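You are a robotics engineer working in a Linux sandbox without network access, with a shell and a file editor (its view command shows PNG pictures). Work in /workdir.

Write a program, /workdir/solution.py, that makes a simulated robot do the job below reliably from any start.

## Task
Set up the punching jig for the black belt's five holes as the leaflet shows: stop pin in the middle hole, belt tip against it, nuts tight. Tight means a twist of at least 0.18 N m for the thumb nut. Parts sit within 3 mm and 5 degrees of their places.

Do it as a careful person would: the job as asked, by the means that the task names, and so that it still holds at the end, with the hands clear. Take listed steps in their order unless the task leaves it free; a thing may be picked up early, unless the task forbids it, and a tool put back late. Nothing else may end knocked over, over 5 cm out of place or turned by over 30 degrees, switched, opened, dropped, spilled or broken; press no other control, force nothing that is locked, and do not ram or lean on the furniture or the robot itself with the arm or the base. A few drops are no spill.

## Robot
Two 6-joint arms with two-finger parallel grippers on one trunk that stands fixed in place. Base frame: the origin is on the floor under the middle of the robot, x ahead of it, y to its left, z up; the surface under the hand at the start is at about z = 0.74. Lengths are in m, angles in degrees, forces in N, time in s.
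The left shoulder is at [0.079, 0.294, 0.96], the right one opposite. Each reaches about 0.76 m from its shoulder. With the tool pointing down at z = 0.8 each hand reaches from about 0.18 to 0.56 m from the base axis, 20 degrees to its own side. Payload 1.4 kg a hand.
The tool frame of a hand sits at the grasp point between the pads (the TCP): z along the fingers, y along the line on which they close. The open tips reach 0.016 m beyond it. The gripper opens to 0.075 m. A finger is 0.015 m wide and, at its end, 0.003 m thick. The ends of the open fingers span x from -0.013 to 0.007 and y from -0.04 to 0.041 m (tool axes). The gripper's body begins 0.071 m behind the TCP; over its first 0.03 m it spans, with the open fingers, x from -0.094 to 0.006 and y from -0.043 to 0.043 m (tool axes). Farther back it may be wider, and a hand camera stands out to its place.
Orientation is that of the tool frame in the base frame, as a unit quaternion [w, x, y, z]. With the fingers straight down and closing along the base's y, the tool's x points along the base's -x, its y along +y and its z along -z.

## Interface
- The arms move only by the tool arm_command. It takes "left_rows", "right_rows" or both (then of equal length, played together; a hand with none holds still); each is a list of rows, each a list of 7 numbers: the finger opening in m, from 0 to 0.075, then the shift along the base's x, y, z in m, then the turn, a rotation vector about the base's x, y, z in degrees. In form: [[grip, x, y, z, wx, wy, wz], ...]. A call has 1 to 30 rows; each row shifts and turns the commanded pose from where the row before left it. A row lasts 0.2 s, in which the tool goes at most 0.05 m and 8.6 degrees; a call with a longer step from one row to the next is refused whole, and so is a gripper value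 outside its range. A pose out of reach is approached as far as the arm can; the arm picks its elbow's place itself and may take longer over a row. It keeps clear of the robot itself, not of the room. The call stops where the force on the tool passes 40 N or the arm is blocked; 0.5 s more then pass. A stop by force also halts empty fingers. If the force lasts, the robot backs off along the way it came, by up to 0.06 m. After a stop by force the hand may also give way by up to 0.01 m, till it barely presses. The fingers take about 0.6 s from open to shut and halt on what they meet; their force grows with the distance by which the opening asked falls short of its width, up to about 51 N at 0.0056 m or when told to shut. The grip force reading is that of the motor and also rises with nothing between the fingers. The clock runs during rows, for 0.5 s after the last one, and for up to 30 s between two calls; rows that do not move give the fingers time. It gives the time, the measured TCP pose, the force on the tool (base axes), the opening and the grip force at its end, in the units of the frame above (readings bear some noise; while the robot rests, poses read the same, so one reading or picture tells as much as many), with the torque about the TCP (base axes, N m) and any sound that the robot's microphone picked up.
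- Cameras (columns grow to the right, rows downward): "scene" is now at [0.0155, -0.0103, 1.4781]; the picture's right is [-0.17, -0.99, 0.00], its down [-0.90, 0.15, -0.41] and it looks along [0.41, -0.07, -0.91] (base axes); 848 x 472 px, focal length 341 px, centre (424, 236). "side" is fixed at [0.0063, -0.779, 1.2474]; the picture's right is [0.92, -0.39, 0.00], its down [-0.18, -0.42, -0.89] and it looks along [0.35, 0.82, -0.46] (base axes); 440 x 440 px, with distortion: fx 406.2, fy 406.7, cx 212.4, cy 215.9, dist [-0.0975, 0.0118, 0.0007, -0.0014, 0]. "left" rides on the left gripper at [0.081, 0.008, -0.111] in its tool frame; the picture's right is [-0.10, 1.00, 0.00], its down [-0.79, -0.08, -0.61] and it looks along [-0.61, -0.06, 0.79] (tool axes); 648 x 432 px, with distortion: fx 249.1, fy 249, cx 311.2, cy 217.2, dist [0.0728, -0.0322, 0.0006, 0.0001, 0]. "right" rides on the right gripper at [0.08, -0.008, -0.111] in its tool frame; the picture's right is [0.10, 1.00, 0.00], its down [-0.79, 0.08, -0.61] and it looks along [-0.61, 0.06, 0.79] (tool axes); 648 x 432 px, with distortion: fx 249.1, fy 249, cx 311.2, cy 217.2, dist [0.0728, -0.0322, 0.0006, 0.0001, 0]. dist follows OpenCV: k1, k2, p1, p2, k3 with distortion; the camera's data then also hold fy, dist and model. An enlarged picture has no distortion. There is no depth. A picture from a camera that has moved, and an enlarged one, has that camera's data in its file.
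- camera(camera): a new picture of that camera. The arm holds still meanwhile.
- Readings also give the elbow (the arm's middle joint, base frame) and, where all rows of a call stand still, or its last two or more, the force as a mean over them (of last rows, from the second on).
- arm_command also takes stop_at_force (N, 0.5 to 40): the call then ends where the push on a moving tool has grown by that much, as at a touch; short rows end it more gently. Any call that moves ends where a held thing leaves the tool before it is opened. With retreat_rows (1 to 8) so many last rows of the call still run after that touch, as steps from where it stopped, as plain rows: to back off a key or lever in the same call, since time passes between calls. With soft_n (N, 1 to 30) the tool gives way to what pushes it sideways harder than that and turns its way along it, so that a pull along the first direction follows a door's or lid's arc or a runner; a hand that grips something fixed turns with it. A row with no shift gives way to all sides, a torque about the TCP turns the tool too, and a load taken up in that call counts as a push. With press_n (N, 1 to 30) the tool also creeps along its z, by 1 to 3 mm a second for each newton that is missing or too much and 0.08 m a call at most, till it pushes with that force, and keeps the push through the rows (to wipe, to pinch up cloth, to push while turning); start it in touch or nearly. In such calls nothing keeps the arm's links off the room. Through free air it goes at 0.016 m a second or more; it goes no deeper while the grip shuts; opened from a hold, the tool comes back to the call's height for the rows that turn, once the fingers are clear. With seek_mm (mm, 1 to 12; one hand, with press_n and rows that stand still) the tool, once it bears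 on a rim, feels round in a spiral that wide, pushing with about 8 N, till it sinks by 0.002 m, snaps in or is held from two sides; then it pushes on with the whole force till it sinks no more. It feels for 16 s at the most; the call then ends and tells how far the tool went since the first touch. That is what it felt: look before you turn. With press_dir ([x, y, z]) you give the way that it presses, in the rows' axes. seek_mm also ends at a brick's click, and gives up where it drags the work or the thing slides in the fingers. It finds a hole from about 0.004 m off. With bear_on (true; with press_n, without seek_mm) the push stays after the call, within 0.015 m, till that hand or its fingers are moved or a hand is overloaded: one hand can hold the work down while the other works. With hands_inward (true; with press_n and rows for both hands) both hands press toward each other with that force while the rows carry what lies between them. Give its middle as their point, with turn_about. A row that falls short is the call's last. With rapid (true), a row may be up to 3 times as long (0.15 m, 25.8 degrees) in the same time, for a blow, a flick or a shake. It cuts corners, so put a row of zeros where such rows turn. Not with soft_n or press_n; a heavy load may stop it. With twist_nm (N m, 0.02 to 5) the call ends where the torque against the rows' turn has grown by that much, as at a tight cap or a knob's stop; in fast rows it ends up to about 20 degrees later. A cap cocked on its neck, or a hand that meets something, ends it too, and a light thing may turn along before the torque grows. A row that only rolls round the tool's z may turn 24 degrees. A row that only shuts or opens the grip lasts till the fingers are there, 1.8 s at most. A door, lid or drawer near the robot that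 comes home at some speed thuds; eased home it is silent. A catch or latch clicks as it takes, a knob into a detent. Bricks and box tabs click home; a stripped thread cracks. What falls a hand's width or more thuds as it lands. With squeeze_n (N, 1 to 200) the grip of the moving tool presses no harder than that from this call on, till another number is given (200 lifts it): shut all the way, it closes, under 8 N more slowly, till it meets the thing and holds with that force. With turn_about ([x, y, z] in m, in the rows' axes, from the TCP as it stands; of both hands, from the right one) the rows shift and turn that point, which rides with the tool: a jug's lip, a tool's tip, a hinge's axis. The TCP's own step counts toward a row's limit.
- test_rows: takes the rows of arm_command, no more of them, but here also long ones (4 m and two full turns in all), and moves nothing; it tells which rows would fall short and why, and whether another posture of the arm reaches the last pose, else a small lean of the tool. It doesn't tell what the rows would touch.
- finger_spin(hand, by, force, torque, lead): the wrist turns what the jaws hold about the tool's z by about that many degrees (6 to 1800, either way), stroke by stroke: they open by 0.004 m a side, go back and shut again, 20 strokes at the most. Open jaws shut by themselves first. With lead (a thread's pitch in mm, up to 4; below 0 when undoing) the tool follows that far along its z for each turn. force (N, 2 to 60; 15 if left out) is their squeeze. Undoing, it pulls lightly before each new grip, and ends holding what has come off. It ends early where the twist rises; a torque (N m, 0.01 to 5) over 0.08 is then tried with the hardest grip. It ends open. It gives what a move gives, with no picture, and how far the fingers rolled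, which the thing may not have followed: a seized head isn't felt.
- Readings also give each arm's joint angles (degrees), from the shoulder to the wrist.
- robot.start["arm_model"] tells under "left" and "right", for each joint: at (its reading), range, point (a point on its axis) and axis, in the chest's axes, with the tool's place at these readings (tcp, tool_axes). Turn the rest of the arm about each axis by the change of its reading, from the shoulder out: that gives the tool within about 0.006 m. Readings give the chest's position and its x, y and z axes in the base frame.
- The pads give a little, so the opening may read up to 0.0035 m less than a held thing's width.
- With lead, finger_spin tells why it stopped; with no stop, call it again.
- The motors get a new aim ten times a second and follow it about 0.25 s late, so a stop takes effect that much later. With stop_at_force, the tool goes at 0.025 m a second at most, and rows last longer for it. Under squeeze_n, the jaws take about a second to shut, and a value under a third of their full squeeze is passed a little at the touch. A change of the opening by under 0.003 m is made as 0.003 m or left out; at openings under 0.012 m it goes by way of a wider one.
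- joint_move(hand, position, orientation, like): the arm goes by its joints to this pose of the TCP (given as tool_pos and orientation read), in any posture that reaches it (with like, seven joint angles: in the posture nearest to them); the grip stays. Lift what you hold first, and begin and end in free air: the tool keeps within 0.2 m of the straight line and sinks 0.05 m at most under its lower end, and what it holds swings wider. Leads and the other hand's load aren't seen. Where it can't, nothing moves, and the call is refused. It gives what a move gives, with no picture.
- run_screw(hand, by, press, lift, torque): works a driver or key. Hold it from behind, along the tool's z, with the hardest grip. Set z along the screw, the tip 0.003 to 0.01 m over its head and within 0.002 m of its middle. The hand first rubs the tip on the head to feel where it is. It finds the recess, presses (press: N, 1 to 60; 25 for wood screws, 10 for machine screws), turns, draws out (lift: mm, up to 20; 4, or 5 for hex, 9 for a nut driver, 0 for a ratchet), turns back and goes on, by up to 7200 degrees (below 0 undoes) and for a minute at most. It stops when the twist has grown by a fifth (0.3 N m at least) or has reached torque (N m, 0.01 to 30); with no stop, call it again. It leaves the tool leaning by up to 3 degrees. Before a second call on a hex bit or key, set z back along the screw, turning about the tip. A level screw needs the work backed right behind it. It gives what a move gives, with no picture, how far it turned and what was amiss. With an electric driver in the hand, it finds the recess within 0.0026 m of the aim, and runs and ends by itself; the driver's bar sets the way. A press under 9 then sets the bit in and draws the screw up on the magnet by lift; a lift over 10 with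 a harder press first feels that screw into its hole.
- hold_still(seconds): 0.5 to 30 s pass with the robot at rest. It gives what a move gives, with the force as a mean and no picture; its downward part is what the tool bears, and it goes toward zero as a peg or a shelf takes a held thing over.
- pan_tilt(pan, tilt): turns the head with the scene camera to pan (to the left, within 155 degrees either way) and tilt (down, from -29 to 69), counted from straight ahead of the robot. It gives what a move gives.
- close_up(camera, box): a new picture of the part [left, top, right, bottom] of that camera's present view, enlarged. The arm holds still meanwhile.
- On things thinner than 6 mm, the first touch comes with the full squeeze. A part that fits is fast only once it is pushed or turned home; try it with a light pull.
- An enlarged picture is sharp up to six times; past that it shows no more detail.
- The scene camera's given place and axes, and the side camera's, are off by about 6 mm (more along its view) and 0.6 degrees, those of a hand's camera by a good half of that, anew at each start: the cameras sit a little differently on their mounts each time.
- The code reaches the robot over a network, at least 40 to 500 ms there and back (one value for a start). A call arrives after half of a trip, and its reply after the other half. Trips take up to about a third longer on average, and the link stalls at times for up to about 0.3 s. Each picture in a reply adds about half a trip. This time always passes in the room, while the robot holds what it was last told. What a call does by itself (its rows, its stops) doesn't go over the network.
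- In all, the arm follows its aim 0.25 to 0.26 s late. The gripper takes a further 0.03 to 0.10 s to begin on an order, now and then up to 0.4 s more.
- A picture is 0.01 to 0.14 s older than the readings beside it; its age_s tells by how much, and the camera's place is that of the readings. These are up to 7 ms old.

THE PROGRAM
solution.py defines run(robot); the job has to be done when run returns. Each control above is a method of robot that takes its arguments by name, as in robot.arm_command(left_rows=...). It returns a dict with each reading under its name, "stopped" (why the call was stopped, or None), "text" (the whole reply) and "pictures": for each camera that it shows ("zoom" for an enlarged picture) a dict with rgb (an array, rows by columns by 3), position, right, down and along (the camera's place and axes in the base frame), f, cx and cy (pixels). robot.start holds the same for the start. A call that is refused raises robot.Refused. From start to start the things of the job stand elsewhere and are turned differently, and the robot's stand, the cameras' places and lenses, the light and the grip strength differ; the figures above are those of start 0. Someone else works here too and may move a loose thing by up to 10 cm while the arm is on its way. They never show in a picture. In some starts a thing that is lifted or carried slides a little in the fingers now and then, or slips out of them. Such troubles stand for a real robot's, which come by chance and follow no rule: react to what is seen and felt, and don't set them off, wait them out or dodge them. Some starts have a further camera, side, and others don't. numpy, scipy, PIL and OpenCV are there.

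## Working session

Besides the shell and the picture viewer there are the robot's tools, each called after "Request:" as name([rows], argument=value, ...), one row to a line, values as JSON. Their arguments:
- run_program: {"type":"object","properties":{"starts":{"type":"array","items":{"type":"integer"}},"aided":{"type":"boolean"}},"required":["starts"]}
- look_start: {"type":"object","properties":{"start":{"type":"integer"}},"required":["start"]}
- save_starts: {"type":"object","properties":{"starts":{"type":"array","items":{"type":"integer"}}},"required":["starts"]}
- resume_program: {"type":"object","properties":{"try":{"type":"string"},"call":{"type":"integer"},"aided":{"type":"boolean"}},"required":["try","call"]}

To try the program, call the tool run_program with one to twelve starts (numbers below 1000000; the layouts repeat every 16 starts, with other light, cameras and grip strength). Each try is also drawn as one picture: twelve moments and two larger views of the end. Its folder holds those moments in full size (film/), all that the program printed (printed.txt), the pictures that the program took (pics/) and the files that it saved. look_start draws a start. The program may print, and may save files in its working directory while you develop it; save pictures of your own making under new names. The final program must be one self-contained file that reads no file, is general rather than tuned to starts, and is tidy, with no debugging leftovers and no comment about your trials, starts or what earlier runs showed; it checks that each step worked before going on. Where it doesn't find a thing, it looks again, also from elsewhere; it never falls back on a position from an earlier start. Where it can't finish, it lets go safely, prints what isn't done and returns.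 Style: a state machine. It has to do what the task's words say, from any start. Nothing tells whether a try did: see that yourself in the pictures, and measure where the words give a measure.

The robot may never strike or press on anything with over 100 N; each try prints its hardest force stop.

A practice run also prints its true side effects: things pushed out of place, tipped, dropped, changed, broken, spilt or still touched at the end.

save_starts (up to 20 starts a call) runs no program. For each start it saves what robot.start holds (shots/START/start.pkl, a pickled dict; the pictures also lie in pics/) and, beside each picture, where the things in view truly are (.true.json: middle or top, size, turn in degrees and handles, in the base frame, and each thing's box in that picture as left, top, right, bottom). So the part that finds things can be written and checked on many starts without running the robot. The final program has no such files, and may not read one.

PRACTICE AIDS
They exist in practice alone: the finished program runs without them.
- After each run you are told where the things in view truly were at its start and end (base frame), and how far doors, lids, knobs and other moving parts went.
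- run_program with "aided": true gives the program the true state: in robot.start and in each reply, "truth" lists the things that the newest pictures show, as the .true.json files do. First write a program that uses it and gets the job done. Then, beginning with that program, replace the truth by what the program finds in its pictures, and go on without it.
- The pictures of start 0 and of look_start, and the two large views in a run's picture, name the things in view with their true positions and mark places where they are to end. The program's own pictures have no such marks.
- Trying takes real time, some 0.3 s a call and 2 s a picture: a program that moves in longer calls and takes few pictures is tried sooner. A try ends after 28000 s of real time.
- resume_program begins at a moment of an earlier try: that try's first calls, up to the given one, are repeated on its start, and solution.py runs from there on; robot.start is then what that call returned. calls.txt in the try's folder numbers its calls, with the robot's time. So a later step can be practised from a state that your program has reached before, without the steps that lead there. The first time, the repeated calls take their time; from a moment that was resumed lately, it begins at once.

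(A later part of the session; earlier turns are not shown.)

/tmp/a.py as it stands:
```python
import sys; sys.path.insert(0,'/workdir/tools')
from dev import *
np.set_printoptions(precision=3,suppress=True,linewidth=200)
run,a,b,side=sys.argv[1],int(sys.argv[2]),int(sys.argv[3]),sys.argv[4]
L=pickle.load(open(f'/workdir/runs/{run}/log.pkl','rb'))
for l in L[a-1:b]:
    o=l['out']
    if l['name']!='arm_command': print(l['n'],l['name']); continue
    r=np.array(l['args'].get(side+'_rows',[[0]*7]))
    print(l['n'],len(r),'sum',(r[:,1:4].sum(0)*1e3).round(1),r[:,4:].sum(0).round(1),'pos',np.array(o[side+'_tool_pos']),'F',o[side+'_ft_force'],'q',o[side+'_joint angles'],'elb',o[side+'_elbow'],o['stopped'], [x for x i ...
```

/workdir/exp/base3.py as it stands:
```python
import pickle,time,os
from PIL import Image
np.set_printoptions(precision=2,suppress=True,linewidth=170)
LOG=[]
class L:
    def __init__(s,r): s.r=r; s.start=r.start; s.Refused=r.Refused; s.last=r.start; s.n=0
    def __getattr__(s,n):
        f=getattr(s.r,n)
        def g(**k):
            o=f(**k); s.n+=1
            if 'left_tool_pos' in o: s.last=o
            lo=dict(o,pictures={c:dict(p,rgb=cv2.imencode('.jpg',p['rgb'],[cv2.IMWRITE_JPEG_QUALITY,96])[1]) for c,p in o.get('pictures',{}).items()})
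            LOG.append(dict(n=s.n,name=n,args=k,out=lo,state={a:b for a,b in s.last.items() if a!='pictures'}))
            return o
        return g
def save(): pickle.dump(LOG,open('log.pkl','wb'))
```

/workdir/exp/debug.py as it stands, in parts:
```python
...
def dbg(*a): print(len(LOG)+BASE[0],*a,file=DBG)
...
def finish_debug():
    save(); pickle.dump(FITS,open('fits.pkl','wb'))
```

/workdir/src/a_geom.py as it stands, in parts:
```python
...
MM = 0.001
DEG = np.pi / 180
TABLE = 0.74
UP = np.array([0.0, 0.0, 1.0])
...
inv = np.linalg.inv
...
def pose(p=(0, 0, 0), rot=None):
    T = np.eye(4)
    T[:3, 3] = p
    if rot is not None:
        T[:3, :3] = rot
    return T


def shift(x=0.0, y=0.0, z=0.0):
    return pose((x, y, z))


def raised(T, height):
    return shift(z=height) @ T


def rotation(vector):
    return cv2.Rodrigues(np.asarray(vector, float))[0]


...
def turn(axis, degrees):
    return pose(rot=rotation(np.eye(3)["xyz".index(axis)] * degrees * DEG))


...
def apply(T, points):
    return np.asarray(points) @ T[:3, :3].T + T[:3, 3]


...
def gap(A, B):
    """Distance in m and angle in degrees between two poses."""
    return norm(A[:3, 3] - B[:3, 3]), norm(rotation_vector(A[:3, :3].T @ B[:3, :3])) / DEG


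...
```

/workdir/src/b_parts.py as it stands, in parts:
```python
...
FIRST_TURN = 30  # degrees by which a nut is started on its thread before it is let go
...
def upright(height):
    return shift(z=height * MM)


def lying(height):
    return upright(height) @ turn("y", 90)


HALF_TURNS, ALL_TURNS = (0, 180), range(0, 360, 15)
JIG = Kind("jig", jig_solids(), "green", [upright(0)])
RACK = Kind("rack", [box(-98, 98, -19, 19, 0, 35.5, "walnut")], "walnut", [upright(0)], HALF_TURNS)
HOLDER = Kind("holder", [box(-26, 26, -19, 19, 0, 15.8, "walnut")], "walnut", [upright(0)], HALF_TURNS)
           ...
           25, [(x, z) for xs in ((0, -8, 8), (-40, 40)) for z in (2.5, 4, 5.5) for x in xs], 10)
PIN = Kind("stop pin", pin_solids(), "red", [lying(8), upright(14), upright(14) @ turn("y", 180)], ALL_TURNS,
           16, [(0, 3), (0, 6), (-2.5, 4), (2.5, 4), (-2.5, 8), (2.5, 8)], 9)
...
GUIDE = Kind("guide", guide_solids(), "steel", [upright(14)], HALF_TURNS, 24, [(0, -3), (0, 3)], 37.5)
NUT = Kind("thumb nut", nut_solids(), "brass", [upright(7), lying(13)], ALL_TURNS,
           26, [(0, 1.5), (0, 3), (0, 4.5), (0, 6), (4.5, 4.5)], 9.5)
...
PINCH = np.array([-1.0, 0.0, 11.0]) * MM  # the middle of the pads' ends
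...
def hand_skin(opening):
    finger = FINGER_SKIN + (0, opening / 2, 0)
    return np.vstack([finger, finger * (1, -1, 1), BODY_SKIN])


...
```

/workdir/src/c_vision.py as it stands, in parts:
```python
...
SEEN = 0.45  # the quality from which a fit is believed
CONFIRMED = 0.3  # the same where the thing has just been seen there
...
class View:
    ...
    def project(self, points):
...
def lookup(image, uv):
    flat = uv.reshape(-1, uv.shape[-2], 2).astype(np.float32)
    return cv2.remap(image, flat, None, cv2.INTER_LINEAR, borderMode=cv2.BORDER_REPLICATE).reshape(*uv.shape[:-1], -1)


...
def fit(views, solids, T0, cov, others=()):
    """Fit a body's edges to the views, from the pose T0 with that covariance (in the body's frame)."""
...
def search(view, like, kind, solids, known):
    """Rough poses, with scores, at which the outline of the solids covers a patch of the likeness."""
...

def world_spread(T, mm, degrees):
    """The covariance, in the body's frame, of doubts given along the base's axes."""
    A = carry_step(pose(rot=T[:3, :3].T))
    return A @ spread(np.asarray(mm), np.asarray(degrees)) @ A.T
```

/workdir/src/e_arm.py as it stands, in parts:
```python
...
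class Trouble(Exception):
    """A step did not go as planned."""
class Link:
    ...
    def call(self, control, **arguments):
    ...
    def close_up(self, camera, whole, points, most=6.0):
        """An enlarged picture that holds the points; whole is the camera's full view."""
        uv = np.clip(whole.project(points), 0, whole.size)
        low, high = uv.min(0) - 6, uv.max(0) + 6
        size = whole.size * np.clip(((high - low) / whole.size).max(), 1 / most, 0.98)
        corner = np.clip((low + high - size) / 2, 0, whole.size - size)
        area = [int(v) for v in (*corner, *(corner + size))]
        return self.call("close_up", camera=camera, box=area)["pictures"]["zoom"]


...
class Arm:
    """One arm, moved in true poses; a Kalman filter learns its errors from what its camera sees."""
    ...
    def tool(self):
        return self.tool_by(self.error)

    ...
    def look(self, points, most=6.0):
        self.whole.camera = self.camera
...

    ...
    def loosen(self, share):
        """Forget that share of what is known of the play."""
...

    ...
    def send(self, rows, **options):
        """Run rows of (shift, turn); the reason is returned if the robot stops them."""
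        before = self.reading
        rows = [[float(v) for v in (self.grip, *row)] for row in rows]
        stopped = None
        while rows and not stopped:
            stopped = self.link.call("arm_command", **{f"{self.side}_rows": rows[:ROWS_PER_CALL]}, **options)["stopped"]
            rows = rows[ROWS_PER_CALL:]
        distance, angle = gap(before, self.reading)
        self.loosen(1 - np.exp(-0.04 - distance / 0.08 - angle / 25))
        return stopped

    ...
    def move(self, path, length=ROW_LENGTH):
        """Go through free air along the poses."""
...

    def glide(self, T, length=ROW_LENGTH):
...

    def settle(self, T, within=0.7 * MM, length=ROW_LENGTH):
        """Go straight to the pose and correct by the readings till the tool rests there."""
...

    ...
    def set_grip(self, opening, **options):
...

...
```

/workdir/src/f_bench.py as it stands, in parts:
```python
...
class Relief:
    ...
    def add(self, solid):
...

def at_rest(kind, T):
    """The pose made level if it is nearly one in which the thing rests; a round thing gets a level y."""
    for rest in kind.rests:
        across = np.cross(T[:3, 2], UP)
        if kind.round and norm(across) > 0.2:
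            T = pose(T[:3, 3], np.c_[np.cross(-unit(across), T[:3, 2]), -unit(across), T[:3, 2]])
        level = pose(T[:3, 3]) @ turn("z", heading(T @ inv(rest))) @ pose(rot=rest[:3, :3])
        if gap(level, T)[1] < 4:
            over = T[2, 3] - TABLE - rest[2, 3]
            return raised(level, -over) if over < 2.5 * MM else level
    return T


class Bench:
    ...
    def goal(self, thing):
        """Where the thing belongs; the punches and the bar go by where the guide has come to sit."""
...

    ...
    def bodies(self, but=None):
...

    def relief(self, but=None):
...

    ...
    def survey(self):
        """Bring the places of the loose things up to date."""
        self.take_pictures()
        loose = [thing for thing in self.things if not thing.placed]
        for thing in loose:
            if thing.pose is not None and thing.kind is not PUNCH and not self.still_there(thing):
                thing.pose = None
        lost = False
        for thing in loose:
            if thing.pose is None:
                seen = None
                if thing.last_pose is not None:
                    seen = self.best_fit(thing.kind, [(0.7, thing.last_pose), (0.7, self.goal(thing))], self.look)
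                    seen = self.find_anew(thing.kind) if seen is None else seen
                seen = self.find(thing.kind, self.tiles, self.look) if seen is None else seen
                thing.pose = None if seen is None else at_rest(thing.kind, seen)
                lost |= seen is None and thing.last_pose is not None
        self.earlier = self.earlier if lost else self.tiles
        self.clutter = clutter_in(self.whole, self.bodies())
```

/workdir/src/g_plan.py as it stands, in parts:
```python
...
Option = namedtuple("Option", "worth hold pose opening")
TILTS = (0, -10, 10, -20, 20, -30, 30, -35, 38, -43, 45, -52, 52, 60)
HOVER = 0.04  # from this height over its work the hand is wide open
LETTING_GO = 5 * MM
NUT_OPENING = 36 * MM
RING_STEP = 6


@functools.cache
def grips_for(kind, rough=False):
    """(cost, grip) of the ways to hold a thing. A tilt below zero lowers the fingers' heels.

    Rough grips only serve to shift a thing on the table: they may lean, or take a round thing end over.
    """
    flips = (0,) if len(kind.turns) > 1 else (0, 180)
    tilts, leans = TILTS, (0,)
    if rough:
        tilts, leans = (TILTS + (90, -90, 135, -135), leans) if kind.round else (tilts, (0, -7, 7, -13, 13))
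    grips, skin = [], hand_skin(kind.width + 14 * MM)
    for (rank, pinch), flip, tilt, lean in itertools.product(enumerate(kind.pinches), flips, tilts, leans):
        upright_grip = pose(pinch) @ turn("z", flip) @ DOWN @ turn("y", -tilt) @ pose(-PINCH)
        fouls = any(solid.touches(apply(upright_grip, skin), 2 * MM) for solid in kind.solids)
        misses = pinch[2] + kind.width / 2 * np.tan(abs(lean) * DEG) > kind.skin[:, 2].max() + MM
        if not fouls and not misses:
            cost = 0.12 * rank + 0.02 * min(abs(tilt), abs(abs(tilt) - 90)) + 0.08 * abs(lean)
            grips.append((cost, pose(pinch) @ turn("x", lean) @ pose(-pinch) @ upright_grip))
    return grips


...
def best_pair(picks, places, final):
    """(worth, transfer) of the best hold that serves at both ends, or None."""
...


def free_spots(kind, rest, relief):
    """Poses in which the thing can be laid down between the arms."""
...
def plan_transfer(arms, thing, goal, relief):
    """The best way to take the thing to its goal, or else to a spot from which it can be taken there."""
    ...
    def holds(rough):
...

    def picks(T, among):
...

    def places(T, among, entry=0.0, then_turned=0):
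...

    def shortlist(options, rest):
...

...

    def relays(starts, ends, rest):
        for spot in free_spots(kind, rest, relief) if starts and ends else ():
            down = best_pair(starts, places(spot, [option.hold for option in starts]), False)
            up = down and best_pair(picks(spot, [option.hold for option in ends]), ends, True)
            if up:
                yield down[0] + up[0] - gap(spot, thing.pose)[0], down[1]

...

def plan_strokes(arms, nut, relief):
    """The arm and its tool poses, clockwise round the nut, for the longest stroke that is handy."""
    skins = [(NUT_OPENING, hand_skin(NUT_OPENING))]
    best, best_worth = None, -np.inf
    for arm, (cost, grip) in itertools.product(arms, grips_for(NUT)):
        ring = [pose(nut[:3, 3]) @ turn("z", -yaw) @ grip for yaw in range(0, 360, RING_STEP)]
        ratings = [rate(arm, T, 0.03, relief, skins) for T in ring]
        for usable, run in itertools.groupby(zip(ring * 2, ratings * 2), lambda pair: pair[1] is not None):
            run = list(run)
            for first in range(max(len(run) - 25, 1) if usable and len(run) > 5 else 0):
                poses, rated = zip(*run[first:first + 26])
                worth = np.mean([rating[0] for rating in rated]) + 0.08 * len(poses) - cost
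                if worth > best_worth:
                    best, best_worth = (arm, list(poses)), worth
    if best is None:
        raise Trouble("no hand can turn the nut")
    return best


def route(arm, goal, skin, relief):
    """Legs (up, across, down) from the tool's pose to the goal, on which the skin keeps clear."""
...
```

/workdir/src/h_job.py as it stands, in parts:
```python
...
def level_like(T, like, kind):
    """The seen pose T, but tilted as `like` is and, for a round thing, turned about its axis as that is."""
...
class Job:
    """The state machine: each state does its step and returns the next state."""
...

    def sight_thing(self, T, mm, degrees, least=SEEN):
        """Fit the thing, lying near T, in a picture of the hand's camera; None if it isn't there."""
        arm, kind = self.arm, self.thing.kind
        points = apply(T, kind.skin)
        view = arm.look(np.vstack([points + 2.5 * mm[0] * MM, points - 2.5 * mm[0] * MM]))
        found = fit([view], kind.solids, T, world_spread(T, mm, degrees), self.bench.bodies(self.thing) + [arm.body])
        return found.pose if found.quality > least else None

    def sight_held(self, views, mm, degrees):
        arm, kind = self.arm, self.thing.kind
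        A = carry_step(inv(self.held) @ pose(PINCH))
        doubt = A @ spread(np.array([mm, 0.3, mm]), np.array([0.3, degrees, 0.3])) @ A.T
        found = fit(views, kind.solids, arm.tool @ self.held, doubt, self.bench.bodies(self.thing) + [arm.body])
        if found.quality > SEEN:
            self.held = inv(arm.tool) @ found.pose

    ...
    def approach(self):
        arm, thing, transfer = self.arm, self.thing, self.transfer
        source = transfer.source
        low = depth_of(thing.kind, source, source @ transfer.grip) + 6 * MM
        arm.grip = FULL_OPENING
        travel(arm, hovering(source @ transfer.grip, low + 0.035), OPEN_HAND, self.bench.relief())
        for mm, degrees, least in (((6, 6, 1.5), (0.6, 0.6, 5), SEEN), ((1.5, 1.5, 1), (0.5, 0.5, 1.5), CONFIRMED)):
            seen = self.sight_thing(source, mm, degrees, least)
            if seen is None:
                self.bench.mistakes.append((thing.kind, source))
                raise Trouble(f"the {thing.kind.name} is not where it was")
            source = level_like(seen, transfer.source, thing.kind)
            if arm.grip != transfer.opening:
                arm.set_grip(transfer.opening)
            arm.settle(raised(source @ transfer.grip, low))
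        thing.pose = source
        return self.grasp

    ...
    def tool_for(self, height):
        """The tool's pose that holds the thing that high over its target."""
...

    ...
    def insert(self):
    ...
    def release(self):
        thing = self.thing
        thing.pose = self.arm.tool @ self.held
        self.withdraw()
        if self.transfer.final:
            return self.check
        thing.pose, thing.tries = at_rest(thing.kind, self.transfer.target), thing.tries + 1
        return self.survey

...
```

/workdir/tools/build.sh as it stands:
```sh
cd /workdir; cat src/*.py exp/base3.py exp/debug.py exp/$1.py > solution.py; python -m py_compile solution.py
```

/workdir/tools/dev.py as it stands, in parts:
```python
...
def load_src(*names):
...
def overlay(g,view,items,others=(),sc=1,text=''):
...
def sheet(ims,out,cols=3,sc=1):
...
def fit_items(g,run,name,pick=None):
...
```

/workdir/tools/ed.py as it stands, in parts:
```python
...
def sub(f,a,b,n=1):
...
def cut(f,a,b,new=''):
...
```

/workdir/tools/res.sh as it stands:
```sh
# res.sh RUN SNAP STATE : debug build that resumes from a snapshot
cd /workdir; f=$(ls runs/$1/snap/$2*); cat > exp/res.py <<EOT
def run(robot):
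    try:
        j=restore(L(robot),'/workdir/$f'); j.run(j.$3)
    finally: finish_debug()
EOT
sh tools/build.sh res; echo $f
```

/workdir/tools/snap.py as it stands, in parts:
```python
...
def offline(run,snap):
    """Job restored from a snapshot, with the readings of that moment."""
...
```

```bash
cd /workdir && python /tmp/a.py 032_start175 719 727 right | cut -c1-330; grep -l "left the tool" runs/0[23]*/printed.txt; for f in $(grep -l "left the tool" runs/0[23]*/debug.txt); do echo $f; grep -B12 "left the tool" $f | grep "==" | tail -1; done; ls runs/032_start175/fits | grep 154; ls runs/032_start175 runs/032_start175/film | head -40
```

```text
719 2 sum [0. 0. 0.] [0. 0. 0.] pos [ 0.567 -0.324  0.811] F [0.2, 0.3, 3.0] q [4.9, 56.9, 0.0, 60.9, 59.1, 98.1, -96.7] elb [0.3002, -0.2801, 1.104] None []
720 6 sum [-0.2 -0.1 40.1] [ 0. -0.  0.] pos [ 0.567 -0.324  0.848] F [-0.6, -0.4, -1.7] q [4.9, 54.8, 0.0, 56.2, 66.1, 98.1, -96.7] elb [0.295, -0.2798, 1.1121] None []
721 close_up
722 3 sum [-0.1 -0.  24.5] [ 0. -0.  0.] pos [ 0.566 -0.324  0.873] F [-0.3, -0.4, -0.5] q [4.9, 53.8, 0.0, 52.4, 70.8, 98.1, -96.7] elb [0.2922, -0.28, 1.116] None []
723 30 sum [-203.2  163.5    2.5] [  19.7    5.  -146.9] pos [ 0.364 -0.162  0.876] F [-2.3, -0.7, 0.0] q [14.0, 20.6, 0.0, 105.8, 52.6, 82.3, 60.4] elb [0.1701, -0.2732, 1.2071] None []
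724 13 sum [133.9 115.1   2.5] [  2.7   6.8 -31.5] pos [ 0.458 -0.069  0.88 ] F [-2.9, -1.6, -0.1] q [20.8, 40.7, 0.0, 75.1, 62.2, 78.7, 99.4] elb [0.2401, -0.232, 1.1601] stopped in row 11 (right hand): the held thing left the tool; the commanded pose is now the measured one []
725 2 sum [0. 0. 0.] [0. 0. 0.] pos [ 0.457 -0.069  0.878] F [2.8, 0.3, -0.7] q [20.8, 40.6, 0.0, 75.6, 61.9, 78.7, 99.4] elb [0.2388, -0.2321, 1.1598] None []
726 6 sum [-0.1 -0.1 40.1] [ 0. -0.  0.] pos [ 0.458 -0.069  0.918] F [1.3, -0.3, -1.3] q [20.8, 39.3, 0.0, 68.7, 70.1, 78.7, 99.4] elb [0.235, -0.2339, 1.1639] None []
727 2 sum [0. 0. 0.] [0. 0. 0.] pos [ 0.459 -0.069  0.918] F [-1.1, -1.2, -0.6] q [20.7, 39.3, 0.0, 68.4, 70.2, 78.7, 99.4] elb [0.235, -0.2339, 1.1639] None []
runs/021_start101/printed.txt
runs/021_start102/printed.txt
runs/028_start130/printed.txt
runs/028_start138/printed.txt
runs/028_start140/printed.txt
runs/032_start163/printed.txt
runs/032_start166/printed.txt
runs/032_start175/printed.txt
runs/032_start180/printed.txt
runs/021_start101/debug.txt
180 == grasp belt t=302
runs/021_start102/debug.txt
292 == grasp thumb nut t=457
runs/028_start130/debug.txt
497 == carry thumb nut t=877
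runs/028_start138/debug.txt
137 == carry stop pin t=206
runs/028_start140/debug.txt
491 == carry thumb nut t=802
runs/032_start163/debug.txt
244 == carry guide t=346
runs/032_start166/debug.txt
294 == grasp guide t=514
runs/032_start175/debug.txt
721 == carry punch t=1261
runs/032_start180/debug.txt
800 == grasp thumb nut t=1380
154_punch.jpg
runs/032_start175:
calls.txt
debug.txt
film
film.png
fits
fits.pkl
log.pkl
pics
printed.txt
snap
solution.py

runs/032_start175/film:
00_0s.png
01_88s.png
02_192s.png
03_354s.png
04_659s.png
05_907s.png
06_1127s.png
07_1385s.png
08_1724s.png
09_1980s.png
10_2102s.png
11_2168s.png
```

View /workdir/runs/032_start175/fits/154_punch.jpg

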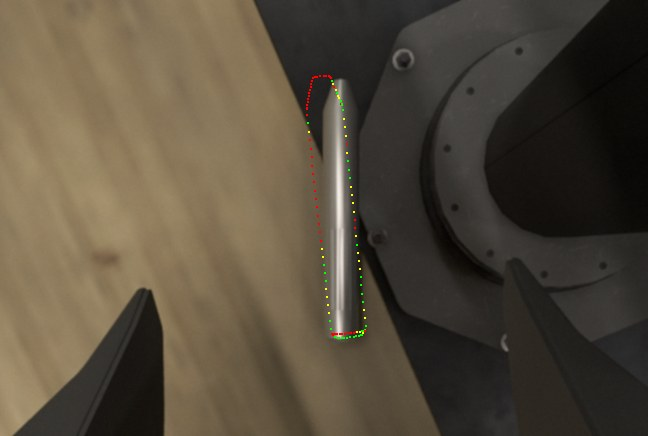

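```bash
cd /workdir && cat > /tmp/q7.py <<'EOF'
import sys,re,time,json; sys.path.insert(0,'/workdir/tools')
from dev import *
g=load_src(); globals().update(g)
for d in sorted(glob.glob('/workdir/runs/032_*')):
    run=os.path.basename(d)
    ap=set(); st=''
    for l in open(d+'/debug.txt'):
        if '==' in l: st=l.split()[2]
        m=re.search(r'fit (\d+) H (nut|pin)',l)
        if m and st=='approach': ap.add(int(m[1]))
    out=[]
    for name,kind in (('nut',NUT),('pin',PIN)):
      for views,T,cov,others,_,n in fit_items(g,run,name,lambda f:f['n'] in ap):
        F=[f for f in pickle.load(open(d+'/fits.pkl','rb')) if f['n']==n][0]; T0=F['T0']
        q=[]
        for A in (T0,T0@turn('y',180)):
            q.append(fit(views,kind.solids,A,world_spread(A,(6,6,1.5),(0.6,0.6,5)),others).quality)
        out.append('%s%s %.2f/%.2f'%(name[0],'L' if abs(T0[2,2])<.5 else '',*q))
    print(run,' '.join(out))
EOF
python /tmp/q7.py
```

```text
032_start160 n 0.76/0.52 n 0.74/0.56 n 0.74/0.57 n 0.76/0.53 p 0.71/0.36 p 0.73/0.35
032_start161 n 0.63/0.60 n 0.68/0.53 n 0.80/0.57 n 0.78/0.56 pL 0.87/0.39 pL 0.83/0.34 pL 0.75/0.40 pL 0.54/0.45
032_start163 n 0.75/0.59 n 0.71/0.54 n 0.78/0.62 n 0.81/0.66 p 0.86/0.41 p 0.82/0.44
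032_start164 n 0.81/0.61 n 0.73/0.62 n 0.75/0.56 n 0.63/0.57 p 0.86/0.34 p 0.73/0.56
032_start166 n 0.76/0.58 n 0.78/0.62 n 0.81/0.56 n 0.78/0.60 p 0.87/0.36 p 0.81/0.42
032_start167 n 0.74/0.59 n 0.80/0.54 n 0.79/0.62 n 0.81/0.61 pL 0.52/0.33 pL 0.45/0.30 pL 0.74/0.49 pL 0.67/0.52
032_start168 n 0.74/0.58 n 0.02/0.04 n 0.76/0.60 n 0.79/0.55 n 0.76/0.60 n 0.79/0.60 p 0.66/0.31 p 0.66/0.28
032_start170 n 0.82/0.56 n 0.72/0.53 n 0.68/0.59 n 0.59/0.53 p 0.82/0.37 p 0.79/0.41
032_start171 n 0.71/0.49 n 0.75/0.43 n 0.81/0.63 n 0.79/0.56 pL 0.43/0.36 pL 0.27/0.20 pL 0.77/0.30 pL 0.54/0.45
032_start173 n 0.77/0.54 n 0.72/0.50 n 0.78/0.65 n 0.77/0.60 p 0.77/0.38 p 0.76/0.35
032_start175 n 0.73/0.61 n 0.77/0.53 n 0.80/0.60 n 0.74/0.57 p 0.82/0.39 p 0.79/0.36
032_start180 n 0.79/0.58 n 0.69/0.55 n 0.68/0.51 n 0.58/0.51 n 0.59/0.52 n 0.57/0.49 n 0.59/0.56 n 0.57/0.47 n 0.68/0.47 n 0.59/0.53 n 0.74/0.51 n 0.52/0.54 p 0.79/0.31 p 0.79/0.39
```

```bash
cd /workdir && cat > /tmp/q8.py <<'EOF'
import sys,re,time,json; sys.path.insert(0,'/workdir/tools')
from dev import *
g=load_src(); globals().update(g)
np.set_printoptions(precision=2,suppress=True)
run='032_start180'; d='/workdir/runs/'+run
ap=set(); st=''
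for l in open(d+'/debug.txt'):
    if '==' in l: st=l.split()[2]
    m=re.search(r'fit (\d+) H nut',l)
    if m and st=='approach': ap.add(int(m[1]))
ims=[]
FF=pickle.load(open(d+'/fits.pkl','rb'))
for views,T,cov,others,_,n in fit_items(g,run,'nut',lambda f:f['n'] in ap)[4:8]:
    T0=[f for f in FF if f['n']==n][0]['T0']
    for A in (T0,T0@turn('y',180)):
        f=fit(views,NUT.solids,A,world_spread(A,(6,6,1.5),(0.6,0.6,5)),others)
        im=overlay(g,views[0],[(NUT.solids,f.pose)],others,1); u,v=views[0].project(f.pose[:3,3]).astype(int)
        im=cv2.resize(im[max(v-110,0):v+110,max(u-110,0):u+110],None,fx=1.5,fy=1.5); cv2.putText(im,'%d q%.2f z%.1f'%(n,f.quality,(f.pose[2,3]-TABLE)*1e3),(4,14),0,0.5,(255,0,255),1); ims.append(im)
sheet(ims,'/tmp/o.png',4)
EOF
python /tmp/q8.py
```

```text
(no output)
```

View /tmp/o.png

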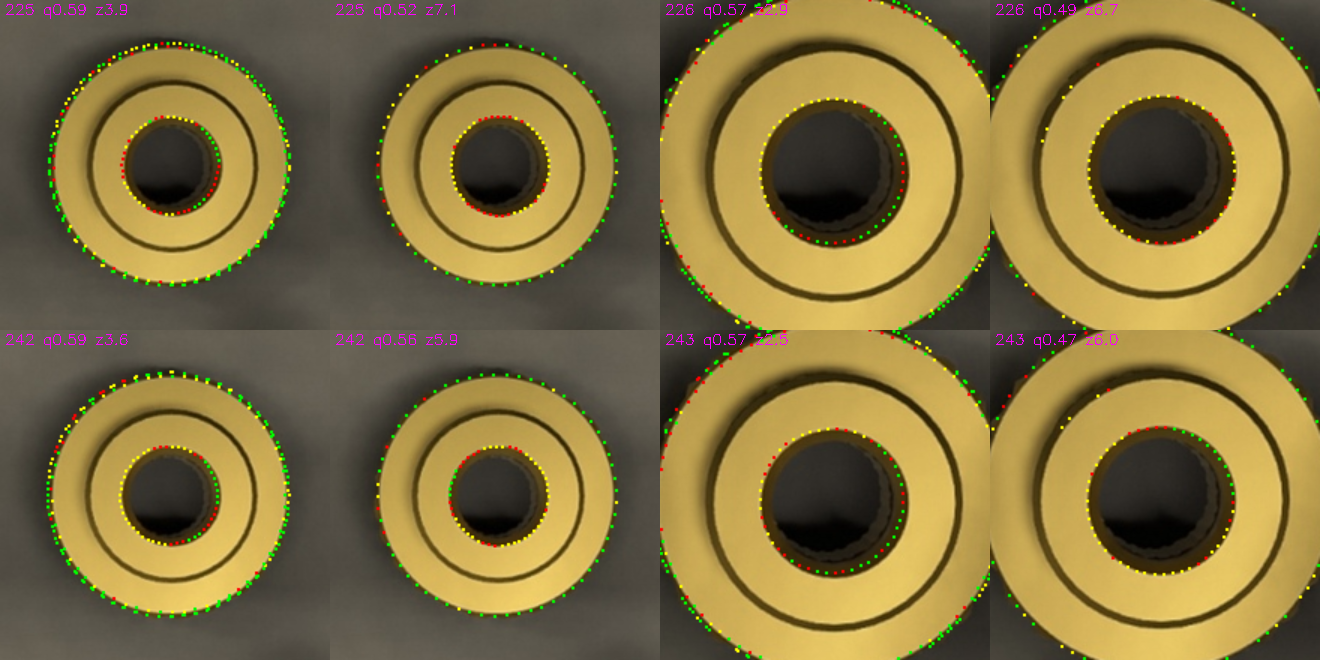

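```bash
cd /workdir && cp -r src /tmp/src_032 && cat tools/ed.py && cat > /tmp/e.py <<'EOF'
import sys; sys.path.insert(0,'/workdir/tools')
from ed import *
sub('b_parts','''HALF_TURNS, ALL_TURNS = (0, 180), range(0, 360, 15)
''','''HALF_TURNS, ALL_TURNS = (0, 180), range(0, 360, 15)
END_OVER = turn("y", 180)
''')
sub('b_parts','upright(14) @ turn("y", 180)]','upright(14) @ END_OVER]')
sub('b_parts','[upright(7), lying(13)], ALL_TURNS','[upright(7), lying(13), upright(7) @ END_OVER], ALL_TURNS')
sub('c_vision','''def world_spread(T, mm, degrees):''','''def collar_up(view, T):
    """Whether the thumb nut that stands at T shows the dark rim of its collar on its wide face."""
    a, r = np.meshgrid(np.arange(0, 360, 8) * DEG, np.arange(6.75, 11.3, 0.25), indexing="ij")
    face = T[:3, 3] + np.dstack([r * np.cos(a), r * np.sin(a), np.full(r.shape, 7 if T[2, 2] > 0 else 2.6)]) * MM
    brightness = lookup(cv2.GaussianBlur(view.tone, (0, 0), 0.8), view.project(face))[..., 0]
    return np.median(np.abs(brightness[:, 2:] - brightness[:, :-2]).max(1)) > 0.35


def world_spread(T, mm, degrees):''')
sub('f_bench','def at_rest(kind, T):','def at_rest(kind, T, within=4):')
sub('f_bench','if gap(level, T)[1] < 4:','if gap(level, T)[1] < within:')
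sub('f_bench','''        lost = False
        for thing in loose:''','''        for thing in loose:''')
sub('f_bench','''                lost |= seen is None and thing.last_pose is not None
        self.earlier = self.earlier if lost else self.tiles
''','''        if all(thing.last_pose is None for thing in loose):
            self.earlier = self.tiles
''')
sub('g_plan','''RING_STEP = 6
''','''RING_STEP = 6
SETTLES = 7  # degrees by which a round thing may lean when it is let go on the table
''')
sub('g_plan','''        tilts, leans = (TILTS + (90, -90, 135, -135), leans) if kind.round else (tilts, (0, -7, 7, -13, 13))
''','''        tilts, leans = (TILTS + END_OVER_TILTS, leans) if kind.round else (tilts, (0, -7, 7, -13, 13))
''')
sub('g_plan','''HOVER = 0.04''','''END_OVER_TILTS = (90, -90, 130, -130, 145, -145, 180)
HOVER = 0.04''')
sub('g_plan','''        upright_grip = pose(pinch)''','''        pinch = pinch * (1, 1, -1 if abs(tilt) > 90 else 1)
        upright_grip = pose(pinch)''')
sub('g_plan','0.02 * min(abs(tilt), abs(abs(tilt) - 90))','0.02 * abs((tilt + 45) % 90 - 45)')
cut('g_plan','    def relays(starts, ends, rest):','def plan_strokes','''    def relays(ends, rest, lean):
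        tipped = rest @ turn("y", lean)
        tipped = raised(tipped, (apply(rest, kind.skin)[:, 2].min() - apply(tipped, kind.skin)[:, 2].min()))
        starts, ends = shortlist(at_source, tipped), shortlist(ends, rest)
        for spot in free_spots(kind, rest, relief) if starts and ends else ():
            down = best_pair(starts, places(spot @ inv(rest) @ tipped, [option.hold for option in starts]), False)
            up = down and best_pair(picks(spot, [option.hold for option in ends]), ends, True)
            if up:
                yield down[0] + up[0] - gap(spot, thing.pose)[0], down[1]

    at_goal = places(goal, holds(False), kind.entry, FIRST_TURN * (kind is NUT))
    best = best_pair(picks(thing.pose, holds(False)), at_goal, True)
    if best is None and any(at_goal):
        at_source = picks(thing.pose, holds(True))
        anywhere = [Option(0, hold, goal, 0) for hold in holds(True)]
        leans = (0, -SETTLES, SETTLES) if kind.round else (0,)
        for ends, lean, rest in itertools.product((at_goal, anywhere), leans, kind.rests):
            best = best or max(relays(ends, rest, lean), key=lambda pair: pair[0], default=None)
    return best and best[1]


''')
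cut('h_job','    def sight_thing(self','    def sight_held','''    def view_of(self, T, mm):
        points = apply(T, self.thing.kind.skin)
        return self.arm.look(np.vstack([points + 2.5 * mm * MM, points - 2.5 * mm * MM]))

    def fit_thing(self, view, T, mm, degrees):
        others = self.bench.bodies(self.thing) + [self.arm.body]
        return fit([view], self.thing.kind.solids, T, world_spread(T, mm, degrees), others)

    def sight_thing(self, T, mm, degrees, least=SEEN):
        """Fit the thing, lying near T, in a picture of the hand's camera; None if it isn't there."""
        found = self.fit_thing(self.view_of(T, mm[0]), T, mm, degrees)
        return found.pose if found.quality > least else None

    def sight_loose(self, T):
        """The same for the first close look at a loose thing, which may be turned a little or lie end over."""
        kind, view = self.thing.kind, self.view_of(T, 6)
        standing = abs(T[2, 2]) > 0.5
        for yaw in (0, -7, 7):
            guess = pose(T[:3, 3], rotation(UP * yaw * DEG) @ T[:3, :3])
            guesses = [guess] if standing or not kind.round else [guess, guess @ END_OVER]
            found = max((self.fit_thing(view, guess, (6, 6, 1.5), (0.6, 0.6, 5)) for guess in guesses),
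                        key=lambda found: found.quality)
            if found.quality > SEEN:
                end_over = kind is NUT and standing and collar_up(view, found.pose) == (T[2, 2] > 0)
                return T @ END_OVER if end_over else found.pose
        return None

''')
cut('h_job','        for mm, degrees, least in (((6, 6, 1.5)','        return self.grasp','''        seen = self.sight_loose(source)
        if seen is not None and gap(seen, source)[1] > 90:
            thing.pose, thing.tries = at_rest(thing.kind, seen), thing.tries + 1
            return self.plan
        if seen is not None:
            source = level_like(seen, source, thing.kind)
            arm.set_grip(transfer.opening)
            arm.settle(raised(source @ transfer.grip, low))
            seen = self.sight_thing(source, (1.5, 1.5, 1), (0.5, 0.5, 1.5), CONFIRMED)
        if seen is None:
            self.bench.mistakes.append((thing.kind, source))
            raise Trouble(f"the {thing.kind.name} is not where it was")
        thing.pose = level_like(seen, source, thing.kind)
        arm.settle(raised(thing.pose @ transfer.grip, low))
''')
sub('h_job','at_rest(thing.kind, self.transfer.target), thing.tries + 1','at_rest(thing.kind, self.transfer.target, SETTLES + 1), thing.tries + 1')
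EOF
python /tmp/e.py && sed -n '/def approach/,/def gripping/p' src/h_job.py && sed -n '/^def plan_transfer/,/^def plan_strokes/p' src/g_plan.py
```

```text
def _p(f): return '/workdir/'+(f if '.' in f else f'src/{f}.py')
def sub(f,a,b,n=1):
    f=_p(f); s=open(f).read(); assert s.count(a)>=1,(f,a); assert n==0 or s.count(a)==1,('ambiguous',f,a); open(f,'w').write(s.replace(a,b))
def cut(f,a,b,new=''):
    f=_p(f); s=open(f).read(); i=s.index(a); j=s.index(b,i) if b else len(s); open(f,'w').write(s[:i]+new+s[j:])
    def approach(self):
        arm, thing, transfer = self.arm, self.thing, self.transfer
        source = transfer.source
        low = depth_of(thing.kind, source, source @ transfer.grip) + 6 * MM
        arm.grip = FULL_OPENING
        travel(arm, hovering(source @ transfer.grip, low + 0.035), OPEN_HAND, self.bench.relief())
        seen = self.sight_loose(source)
        if seen is not None and gap(seen, source)[1] > 90:
            thing.pose, thing.tries = at_rest(thing.kind, seen), thing.tries + 1
            return self.plan
        if seen is not None:
            source = level_like(seen, source, thing.kind)
            arm.set_grip(transfer.opening)
            arm.settle(raised(source @ transfer.grip, low))
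            seen = self.sight_thing(source, (1.5, 1.5, 1), (0.5, 0.5, 1.5), CONFIRMED)
        if seen is None:
            self.bench.mistakes.append((thing.kind, source))
            raise Trouble(f"the {thing.kind.name} is not where it was")
        thing.pose = level_like(seen, source, thing.kind)
        arm.settle(raised(thing.pose @ transfer.grip, low))
        return self.grasp

    def gripping(self):
def plan_transfer(arms, thing, goal, relief):
    """The best way to take the thing to its goal, or else to a spot from which it can be taken there."""
    kind = thing.kind

    def holds(rough):
        return [Hold(arm, grip, cost) for arm in arms for cost, grip in grips_for(kind, rough)]

    def picks(T, among):
        return options_at(kind, T, HOVER, relief, (14 * MM, 7 * MM), among)

    def places(T, among, entry=0.0, then_turned=0):
        return options_at(kind, T, entry + 0.015, relief, (LETTING_GO,), among, then_turned)

    def shortlist(options, rest):
        def works_at_rest(option):
            tools = (rest @ turned @ option.hold.grip for turned in kind.turns)
            return any(from_above(T) and apply(T, hand_skin(kind.width))[:, 2].min() > 1.2 * MM for T in tools)

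        ranked = sorted((option for option in options if option), key=lambda option: option.hold.cost - option.worth)
        return list(itertools.islice(filter(works_at_rest, ranked), 6))

    def relays(ends, rest, lean):
        tipped = rest @ turn("y", lean)
        tipped = raised(tipped, (apply(rest, kind.skin)[:, 2].min() - apply(tipped, kind.skin)[:, 2].min()))
        starts, ends = shortlist(at_source, tipped), shortlist(ends, rest)
        for spot in free_spots(kind, rest, relief) if starts and ends else ():
            down = best_pair(starts, places(spot @ inv(rest) @ tipped, [option.hold for option in starts]), False)
            up = down and best_pair(picks(spot, [option.hold for option in ends]), ends, True)
            if up:
                yield down[0] + up[0] - gap(spot, thing.pose)[0], down[1]

    at_goal = places(goal, holds(False), kind.entry, FIRST_TURN * (kind is NUT))
    best = best_pair(picks(thing.pose, holds(False)), at_goal, True)
    if best is None and any(at_goal):
        at_source = picks(thing.pose, holds(True))
        anywhere = [Option(0, hold, goal, 0) for hold in holds(True)]
        leans = (0, -SETTLES, SETTLES) if kind.round else (0,)
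        for ends, lean, rest in itertools.product((at_goal, anywhere), leans, kind.rests):
            best = best or max(relays(ends, rest, lean), key=lambda pair: pair[0], default=None)


def plan_strokes(arms, nut, relief):
```

```bash
cd /workdir && cat > /tmp/q9.py <<'EOF'
import sys,re,time; sys.path.insert(0,'/workdir/tools')
from snap import *
globals().update(g)
def chain(j,t,T):
    t.pose=at_rest(t.kind,T); out=[]
    for k in range(4):
        R=j.bench.relief(t); t0=time.time(); p=plan_transfer(j.arms,t,j.bench.goal(t),R)
        if not p: out.append('NONE %.0fs'%(time.time()-t0)); break
        out.append('%s t%.0f p(%.1f,%.1f) ->(%.2f,%.2f,zz%.2f) %.0fs'%(p.arm.side[0],np.degrees(np.arctan2(-p.grip[2,0],-p.grip[2,2])),*(apply(p.grip,PINCH)[[0,2]]*1e3),*p.target[:2,3],p.target[2,2],time.time()-t0))
        if p.final: break
        t.pose=at_rest(t.kind,p.target,8)
    print('   ',t.kind.name,T[:3,3],'|',' | '.join(out),flush=True)
def snap_for(run,name):
    for l in open(f'/workdir/runs/{run}/debug.txt'):
        if '== approach '+name in l: return last
        if '== plan' in l: last='%04d_plan'%int(l.split()[0])
if __name__=='__main__':
  for run in sys.argv[1:]:
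    j,L=offline(run,snap_for(run,'thumb nut')); t=next(t for t in j.bench.things if not t.done); print(run,j.bench.jig[:3,3])
    chain(j,t,t.pose@END_OVER)
    chain(j,t,shift(0.3,-0.03,TABLE)@NUT.rests[2])
    j,L=offline(run,snap_for(run,'stop pin')); t=next(t for t in j.bench.things if not t.done)
    chain(j,t,shift(0.3,-0.03,TABLE)@PIN.rests[2])
EOF
(python /tmp/q9.py 032_start180 032_start160 > /tmp/o1.txt 2>&1 & python /tmp/q9.py 032_start175 032_start173 > /tmp/o2.txt 2>&1; wait); cat /tmp/o1.txt /tmp/o2.txt
```

```text
032_start180 [ 0.396 -0.012  0.74 ]
    thumb nut [ 0.38  -0.333  0.747] | r t145 p(0.0,-3.0) ->(0.31,-0.25,zz-0.12) 6s | r t60 p(0.0,3.0) ->(0.43,0.05,zz1.00) 2s
    thumb nut [ 0.3   -0.03   0.747] | r t145 p(0.0,-3.0) ->(0.31,0.15,zz-0.12) 7s | l t60 p(0.0,3.0) ->(0.43,0.05,zz1.00) 3s
    stop pin [ 0.3   -0.03   0.754] | r t145 p(0.0,-6.0) ->(0.31,-0.20,zz-0.12) 10s | l t-43 p(2.5,4.0) ->(0.39,0.10,zz1.00) 4s
032_start160 [ 0.393 -0.017  0.74 ]
    thumb nut [ 0.264 -0.356  0.747] | r t145 p(0.0,-3.0) ->(0.31,-0.25,zz-0.12) 6s | r t60 p(0.0,3.0) ->(0.42,0.04,zz1.00) 5s
    thumb nut [ 0.3   -0.03   0.747] | r t145 p(0.0,-3.0) ->(0.31,0.15,zz-0.12) 8s | l t60 p(0.0,3.0) ->(0.42,0.04,zz1.00) 4s
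    stop pin [ 0.3   -0.03   0.754] | l t-130 p(0.0,-3.0) ->(0.36,0.20,zz-0.12) 8s | l t-43 p(2.5,4.0) ->(0.39,0.10,zz1.00) 5s
032_start175 [ 0.496 -0.074  0.74 ]
    thumb nut [ 0.383 -0.193  0.747] | r t145 p(0.0,-3.0) ->(0.36,-0.15,zz-0.12) 9s | r t60 p(0.0,3.0) ->(0.53,-0.01,zz1.00) 2s
    thumb nut [ 0.3   -0.03   0.747] | r t145 p(0.0,-3.0) ->(0.36,-0.00,zz-0.12) 11s | l t60 p(0.0,3.0) ->(0.53,-0.01,zz1.00) 2s
    stop pin [ 0.3   -0.03   0.754] | l t-130 p(0.0,-3.0) ->(0.41,0.05,zz-0.12) 8s | l t-43 p(2.5,4.0) ->(0.50,0.04,zz1.00) 4s
032_start173 [ 0.496 -0.125  0.74 ]
    thumb nut [ 0.423 -0.152  0.747] | l t145 p(0.0,-3.0) ->(0.36,-0.15,zz-0.12) 10s | r t60 p(0.0,3.0) ->(0.53,-0.07,zz1.00) 2s
    thumb nut [ 0.3   -0.03   0.747] | r t145 p(0.0,-3.0) ->(0.36,-0.05,zz-0.12) 11s | l t60 p(0.0,3.0) ->(0.53,-0.07,zz1.00) 3s
    stop pin [ 0.3   -0.03   0.754] | r t145 p(0.0,-6.0) ->(0.41,-0.10,zz-0.12) 10s | l t-43 p(2.5,8.0) ->(0.50,-0.01,zz1.00) 3s
```

```bash
cd /workdir && cat > exp/drop.py <<'EOF'
import random
DROP=dict(at=None,done=set(),rng=None,p=dict(pad=.5,pin=.6,belt=.5,guide=.5,nut=.6,punch=.45,bar=.6))
_send=Arm.send
def send(self,rows,**o):
    if DROP['at']=='now' and len(rows)>=4 and self.grip==0 and not o:
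        DROP['at']=None; k=DROP['rng'].randrange(2,len(rows)-1); w=self.opening+0.012
        rows=[[float(v) for v in (0 if i<k else w,*r)] for i,r in enumerate(rows[:k+2])]
        cut=max(len(rows)-30,0)
        for part in (rows[:cut],rows[cut:]):
            if part: r=self.link.call('arm_command',**{self.side+'_rows':part})
        self.loosen(0.9); _send(self,[np.zeros(6)]*2)
        dbg('   DROPPED at',self.tool[:3,3],r['text'].split('\n')[-1][:80] if 'sound' in r['text'] else ''); return 'practice drop'
    return _send(self,rows,**o)
Arm.send=send
_grasp,_carry,_shut=Job.grasp,Job.carry,Job.shut
def grasp(self):
    i=self.bench.things.index(self.thing); DROP['at']=None
    if i not in DROP['done']:
        DROP['done'].add(i)
        if DROP['rng'].random()<DROP['p'][self.thing.kind.name.split()[-1]]: DROP['at']='now' if DROP['rng'].random()<0.3 else 'carry'
    return _grasp(self)
def carry(self):
    if DROP['at']=='carry':
        DROP['at']=None; arm,kind=self.arm,self.thing.kind
        top,across=route(arm,self.tool_for(kind.entry+0.015),np.vstack([hand_skin(kind.width),apply(self.held,kind.skin)]),self.relief)
        if gap(arm.tool,top)[0]>2*MM: arm.glide(top,0.02)
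        DROP['at']='now'; arm.move(across); DROP['at']=None
    return _carry(self)
grasp.__name__,carry.__name__='grasp','carry'
Job.grasp,Job.carry=grasp,carry
def run(robot):
    DROP['rng']=random.Random(int(robot.start['pictures']['scene']['rgb'].sum()))
    try: Job(L(robot)).run()
    finally: finish_debug()
EOF
sh tools/res.sh 032_start180 0570 plan
```

```text
runs/032_start180/snap/0570_plan.pkl
```

Request:
resume_program(try="032_start180", call=570)

```text
start 180: the program ran to its end; ended at 2322 s after 636 calls; force stops 0; side effects: none; picture: runs/033_start180/film.png
truly, at the start (base frame, m): punching pad middle [0.453, 0.325, 0.745], turned -168.0 degrees; stop pin middle [0.323, -0.096, 0.754], turned -23.0 degrees; pointed belt blank middle [0.254, 0.01, 0.77], turned -96.0 degrees; punch guide middle [0.317, 0.251, 0.754], turned -83.0 degrees; drive punch middle [0.47, -0.233, 0.782], turned -90.0 degrees; drive punch middle [0.47, -0.269, 0.782], turned -90.0 degrees; drive punch middle [0.47, -0.305, 0.782], turned -90.0 degrees; drive punch middle [0.47, -0.341, 0.782], turned -90.0 degrees; drive punch middle [0.47, -0.377, 0.782], turned -90.0 degrees; striking bar middle [0.507, 0.087, 0.749], turned 71.0 degrees; thumb nut middle [0.179, -0.148, 0.747], turned 133.0 degrees; thumb nut middle [0.373, -0.341, 0.747], turned -81.0 degrees; brass buckle prong middle [0.282, -0.554, 0.751], turned to -0.0 degrees (shut 0.0, open 75.0); brass buckle middle [0.287, -0.598, 0.744], turned -84.0 degrees; belt keeper middle [0.405, -0.57, 0.747], turned -75.0 degrees; leather washer middle [0.36, 0.433, 0.745], turned -90.0 degrees
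truly, at the end (base frame, m): punching pad middle [0.395, -0.019, 0.755], turned 90.0 degrees; stop pin middle [0.395, 0.094, 0.765], turned 37.0 degrees; pointed belt blank middle [0.395, -0.04, 0.79], turned -90.0 degrees; punch guide middle [0.395, -0.02, 0.778], turned 90.0 degrees; drive punch middle [0.395, 0.024, 0.799], turned 120.0 degrees; drive punch middle [0.395, 0.002, 0.799], turned 120.0 degrees; drive punch middle [0.395, -0.02, 0.799], turned 120.0 degrees; drive punch middle [0.395, -0.042, 0.799], turned 120.0 degrees; drive punch middle [0.395, -0.064, 0.799], turned 105.0 degrees; striking bar middle [0.395, -0.019, 0.837], turned -90.0 degrees; thumb nut middle [0.364, -0.08, 0.799], turned -57.0 degrees; thumb nut middle [0.426, 0.04, 0.799], turned -48.0 degrees; leather washer middle [0.285, 0.561, 0.745], turned -90.0 degrees; brass buckle prong middle [0.282, -0.554, 0.751], turned to -0.0 degrees (shut 0.0, open 75.0); leather washer middle [0.285, 0.497, 0.745], turned -90.0 degrees; leather washer middle [0.285, 0.625, 0.745], turned -90.0 degrees
truly, parts that move: brass buckle prong turns from 0 (shut) to 75 (open) degrees: -0 at the start, -0 to -0 on the way, -0 at the end
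plan: no way was found to take the thumb nut to its place
plan: no way was found to take the thumb nut to its place
plan: no way was found to take the thumb nut to its place
```

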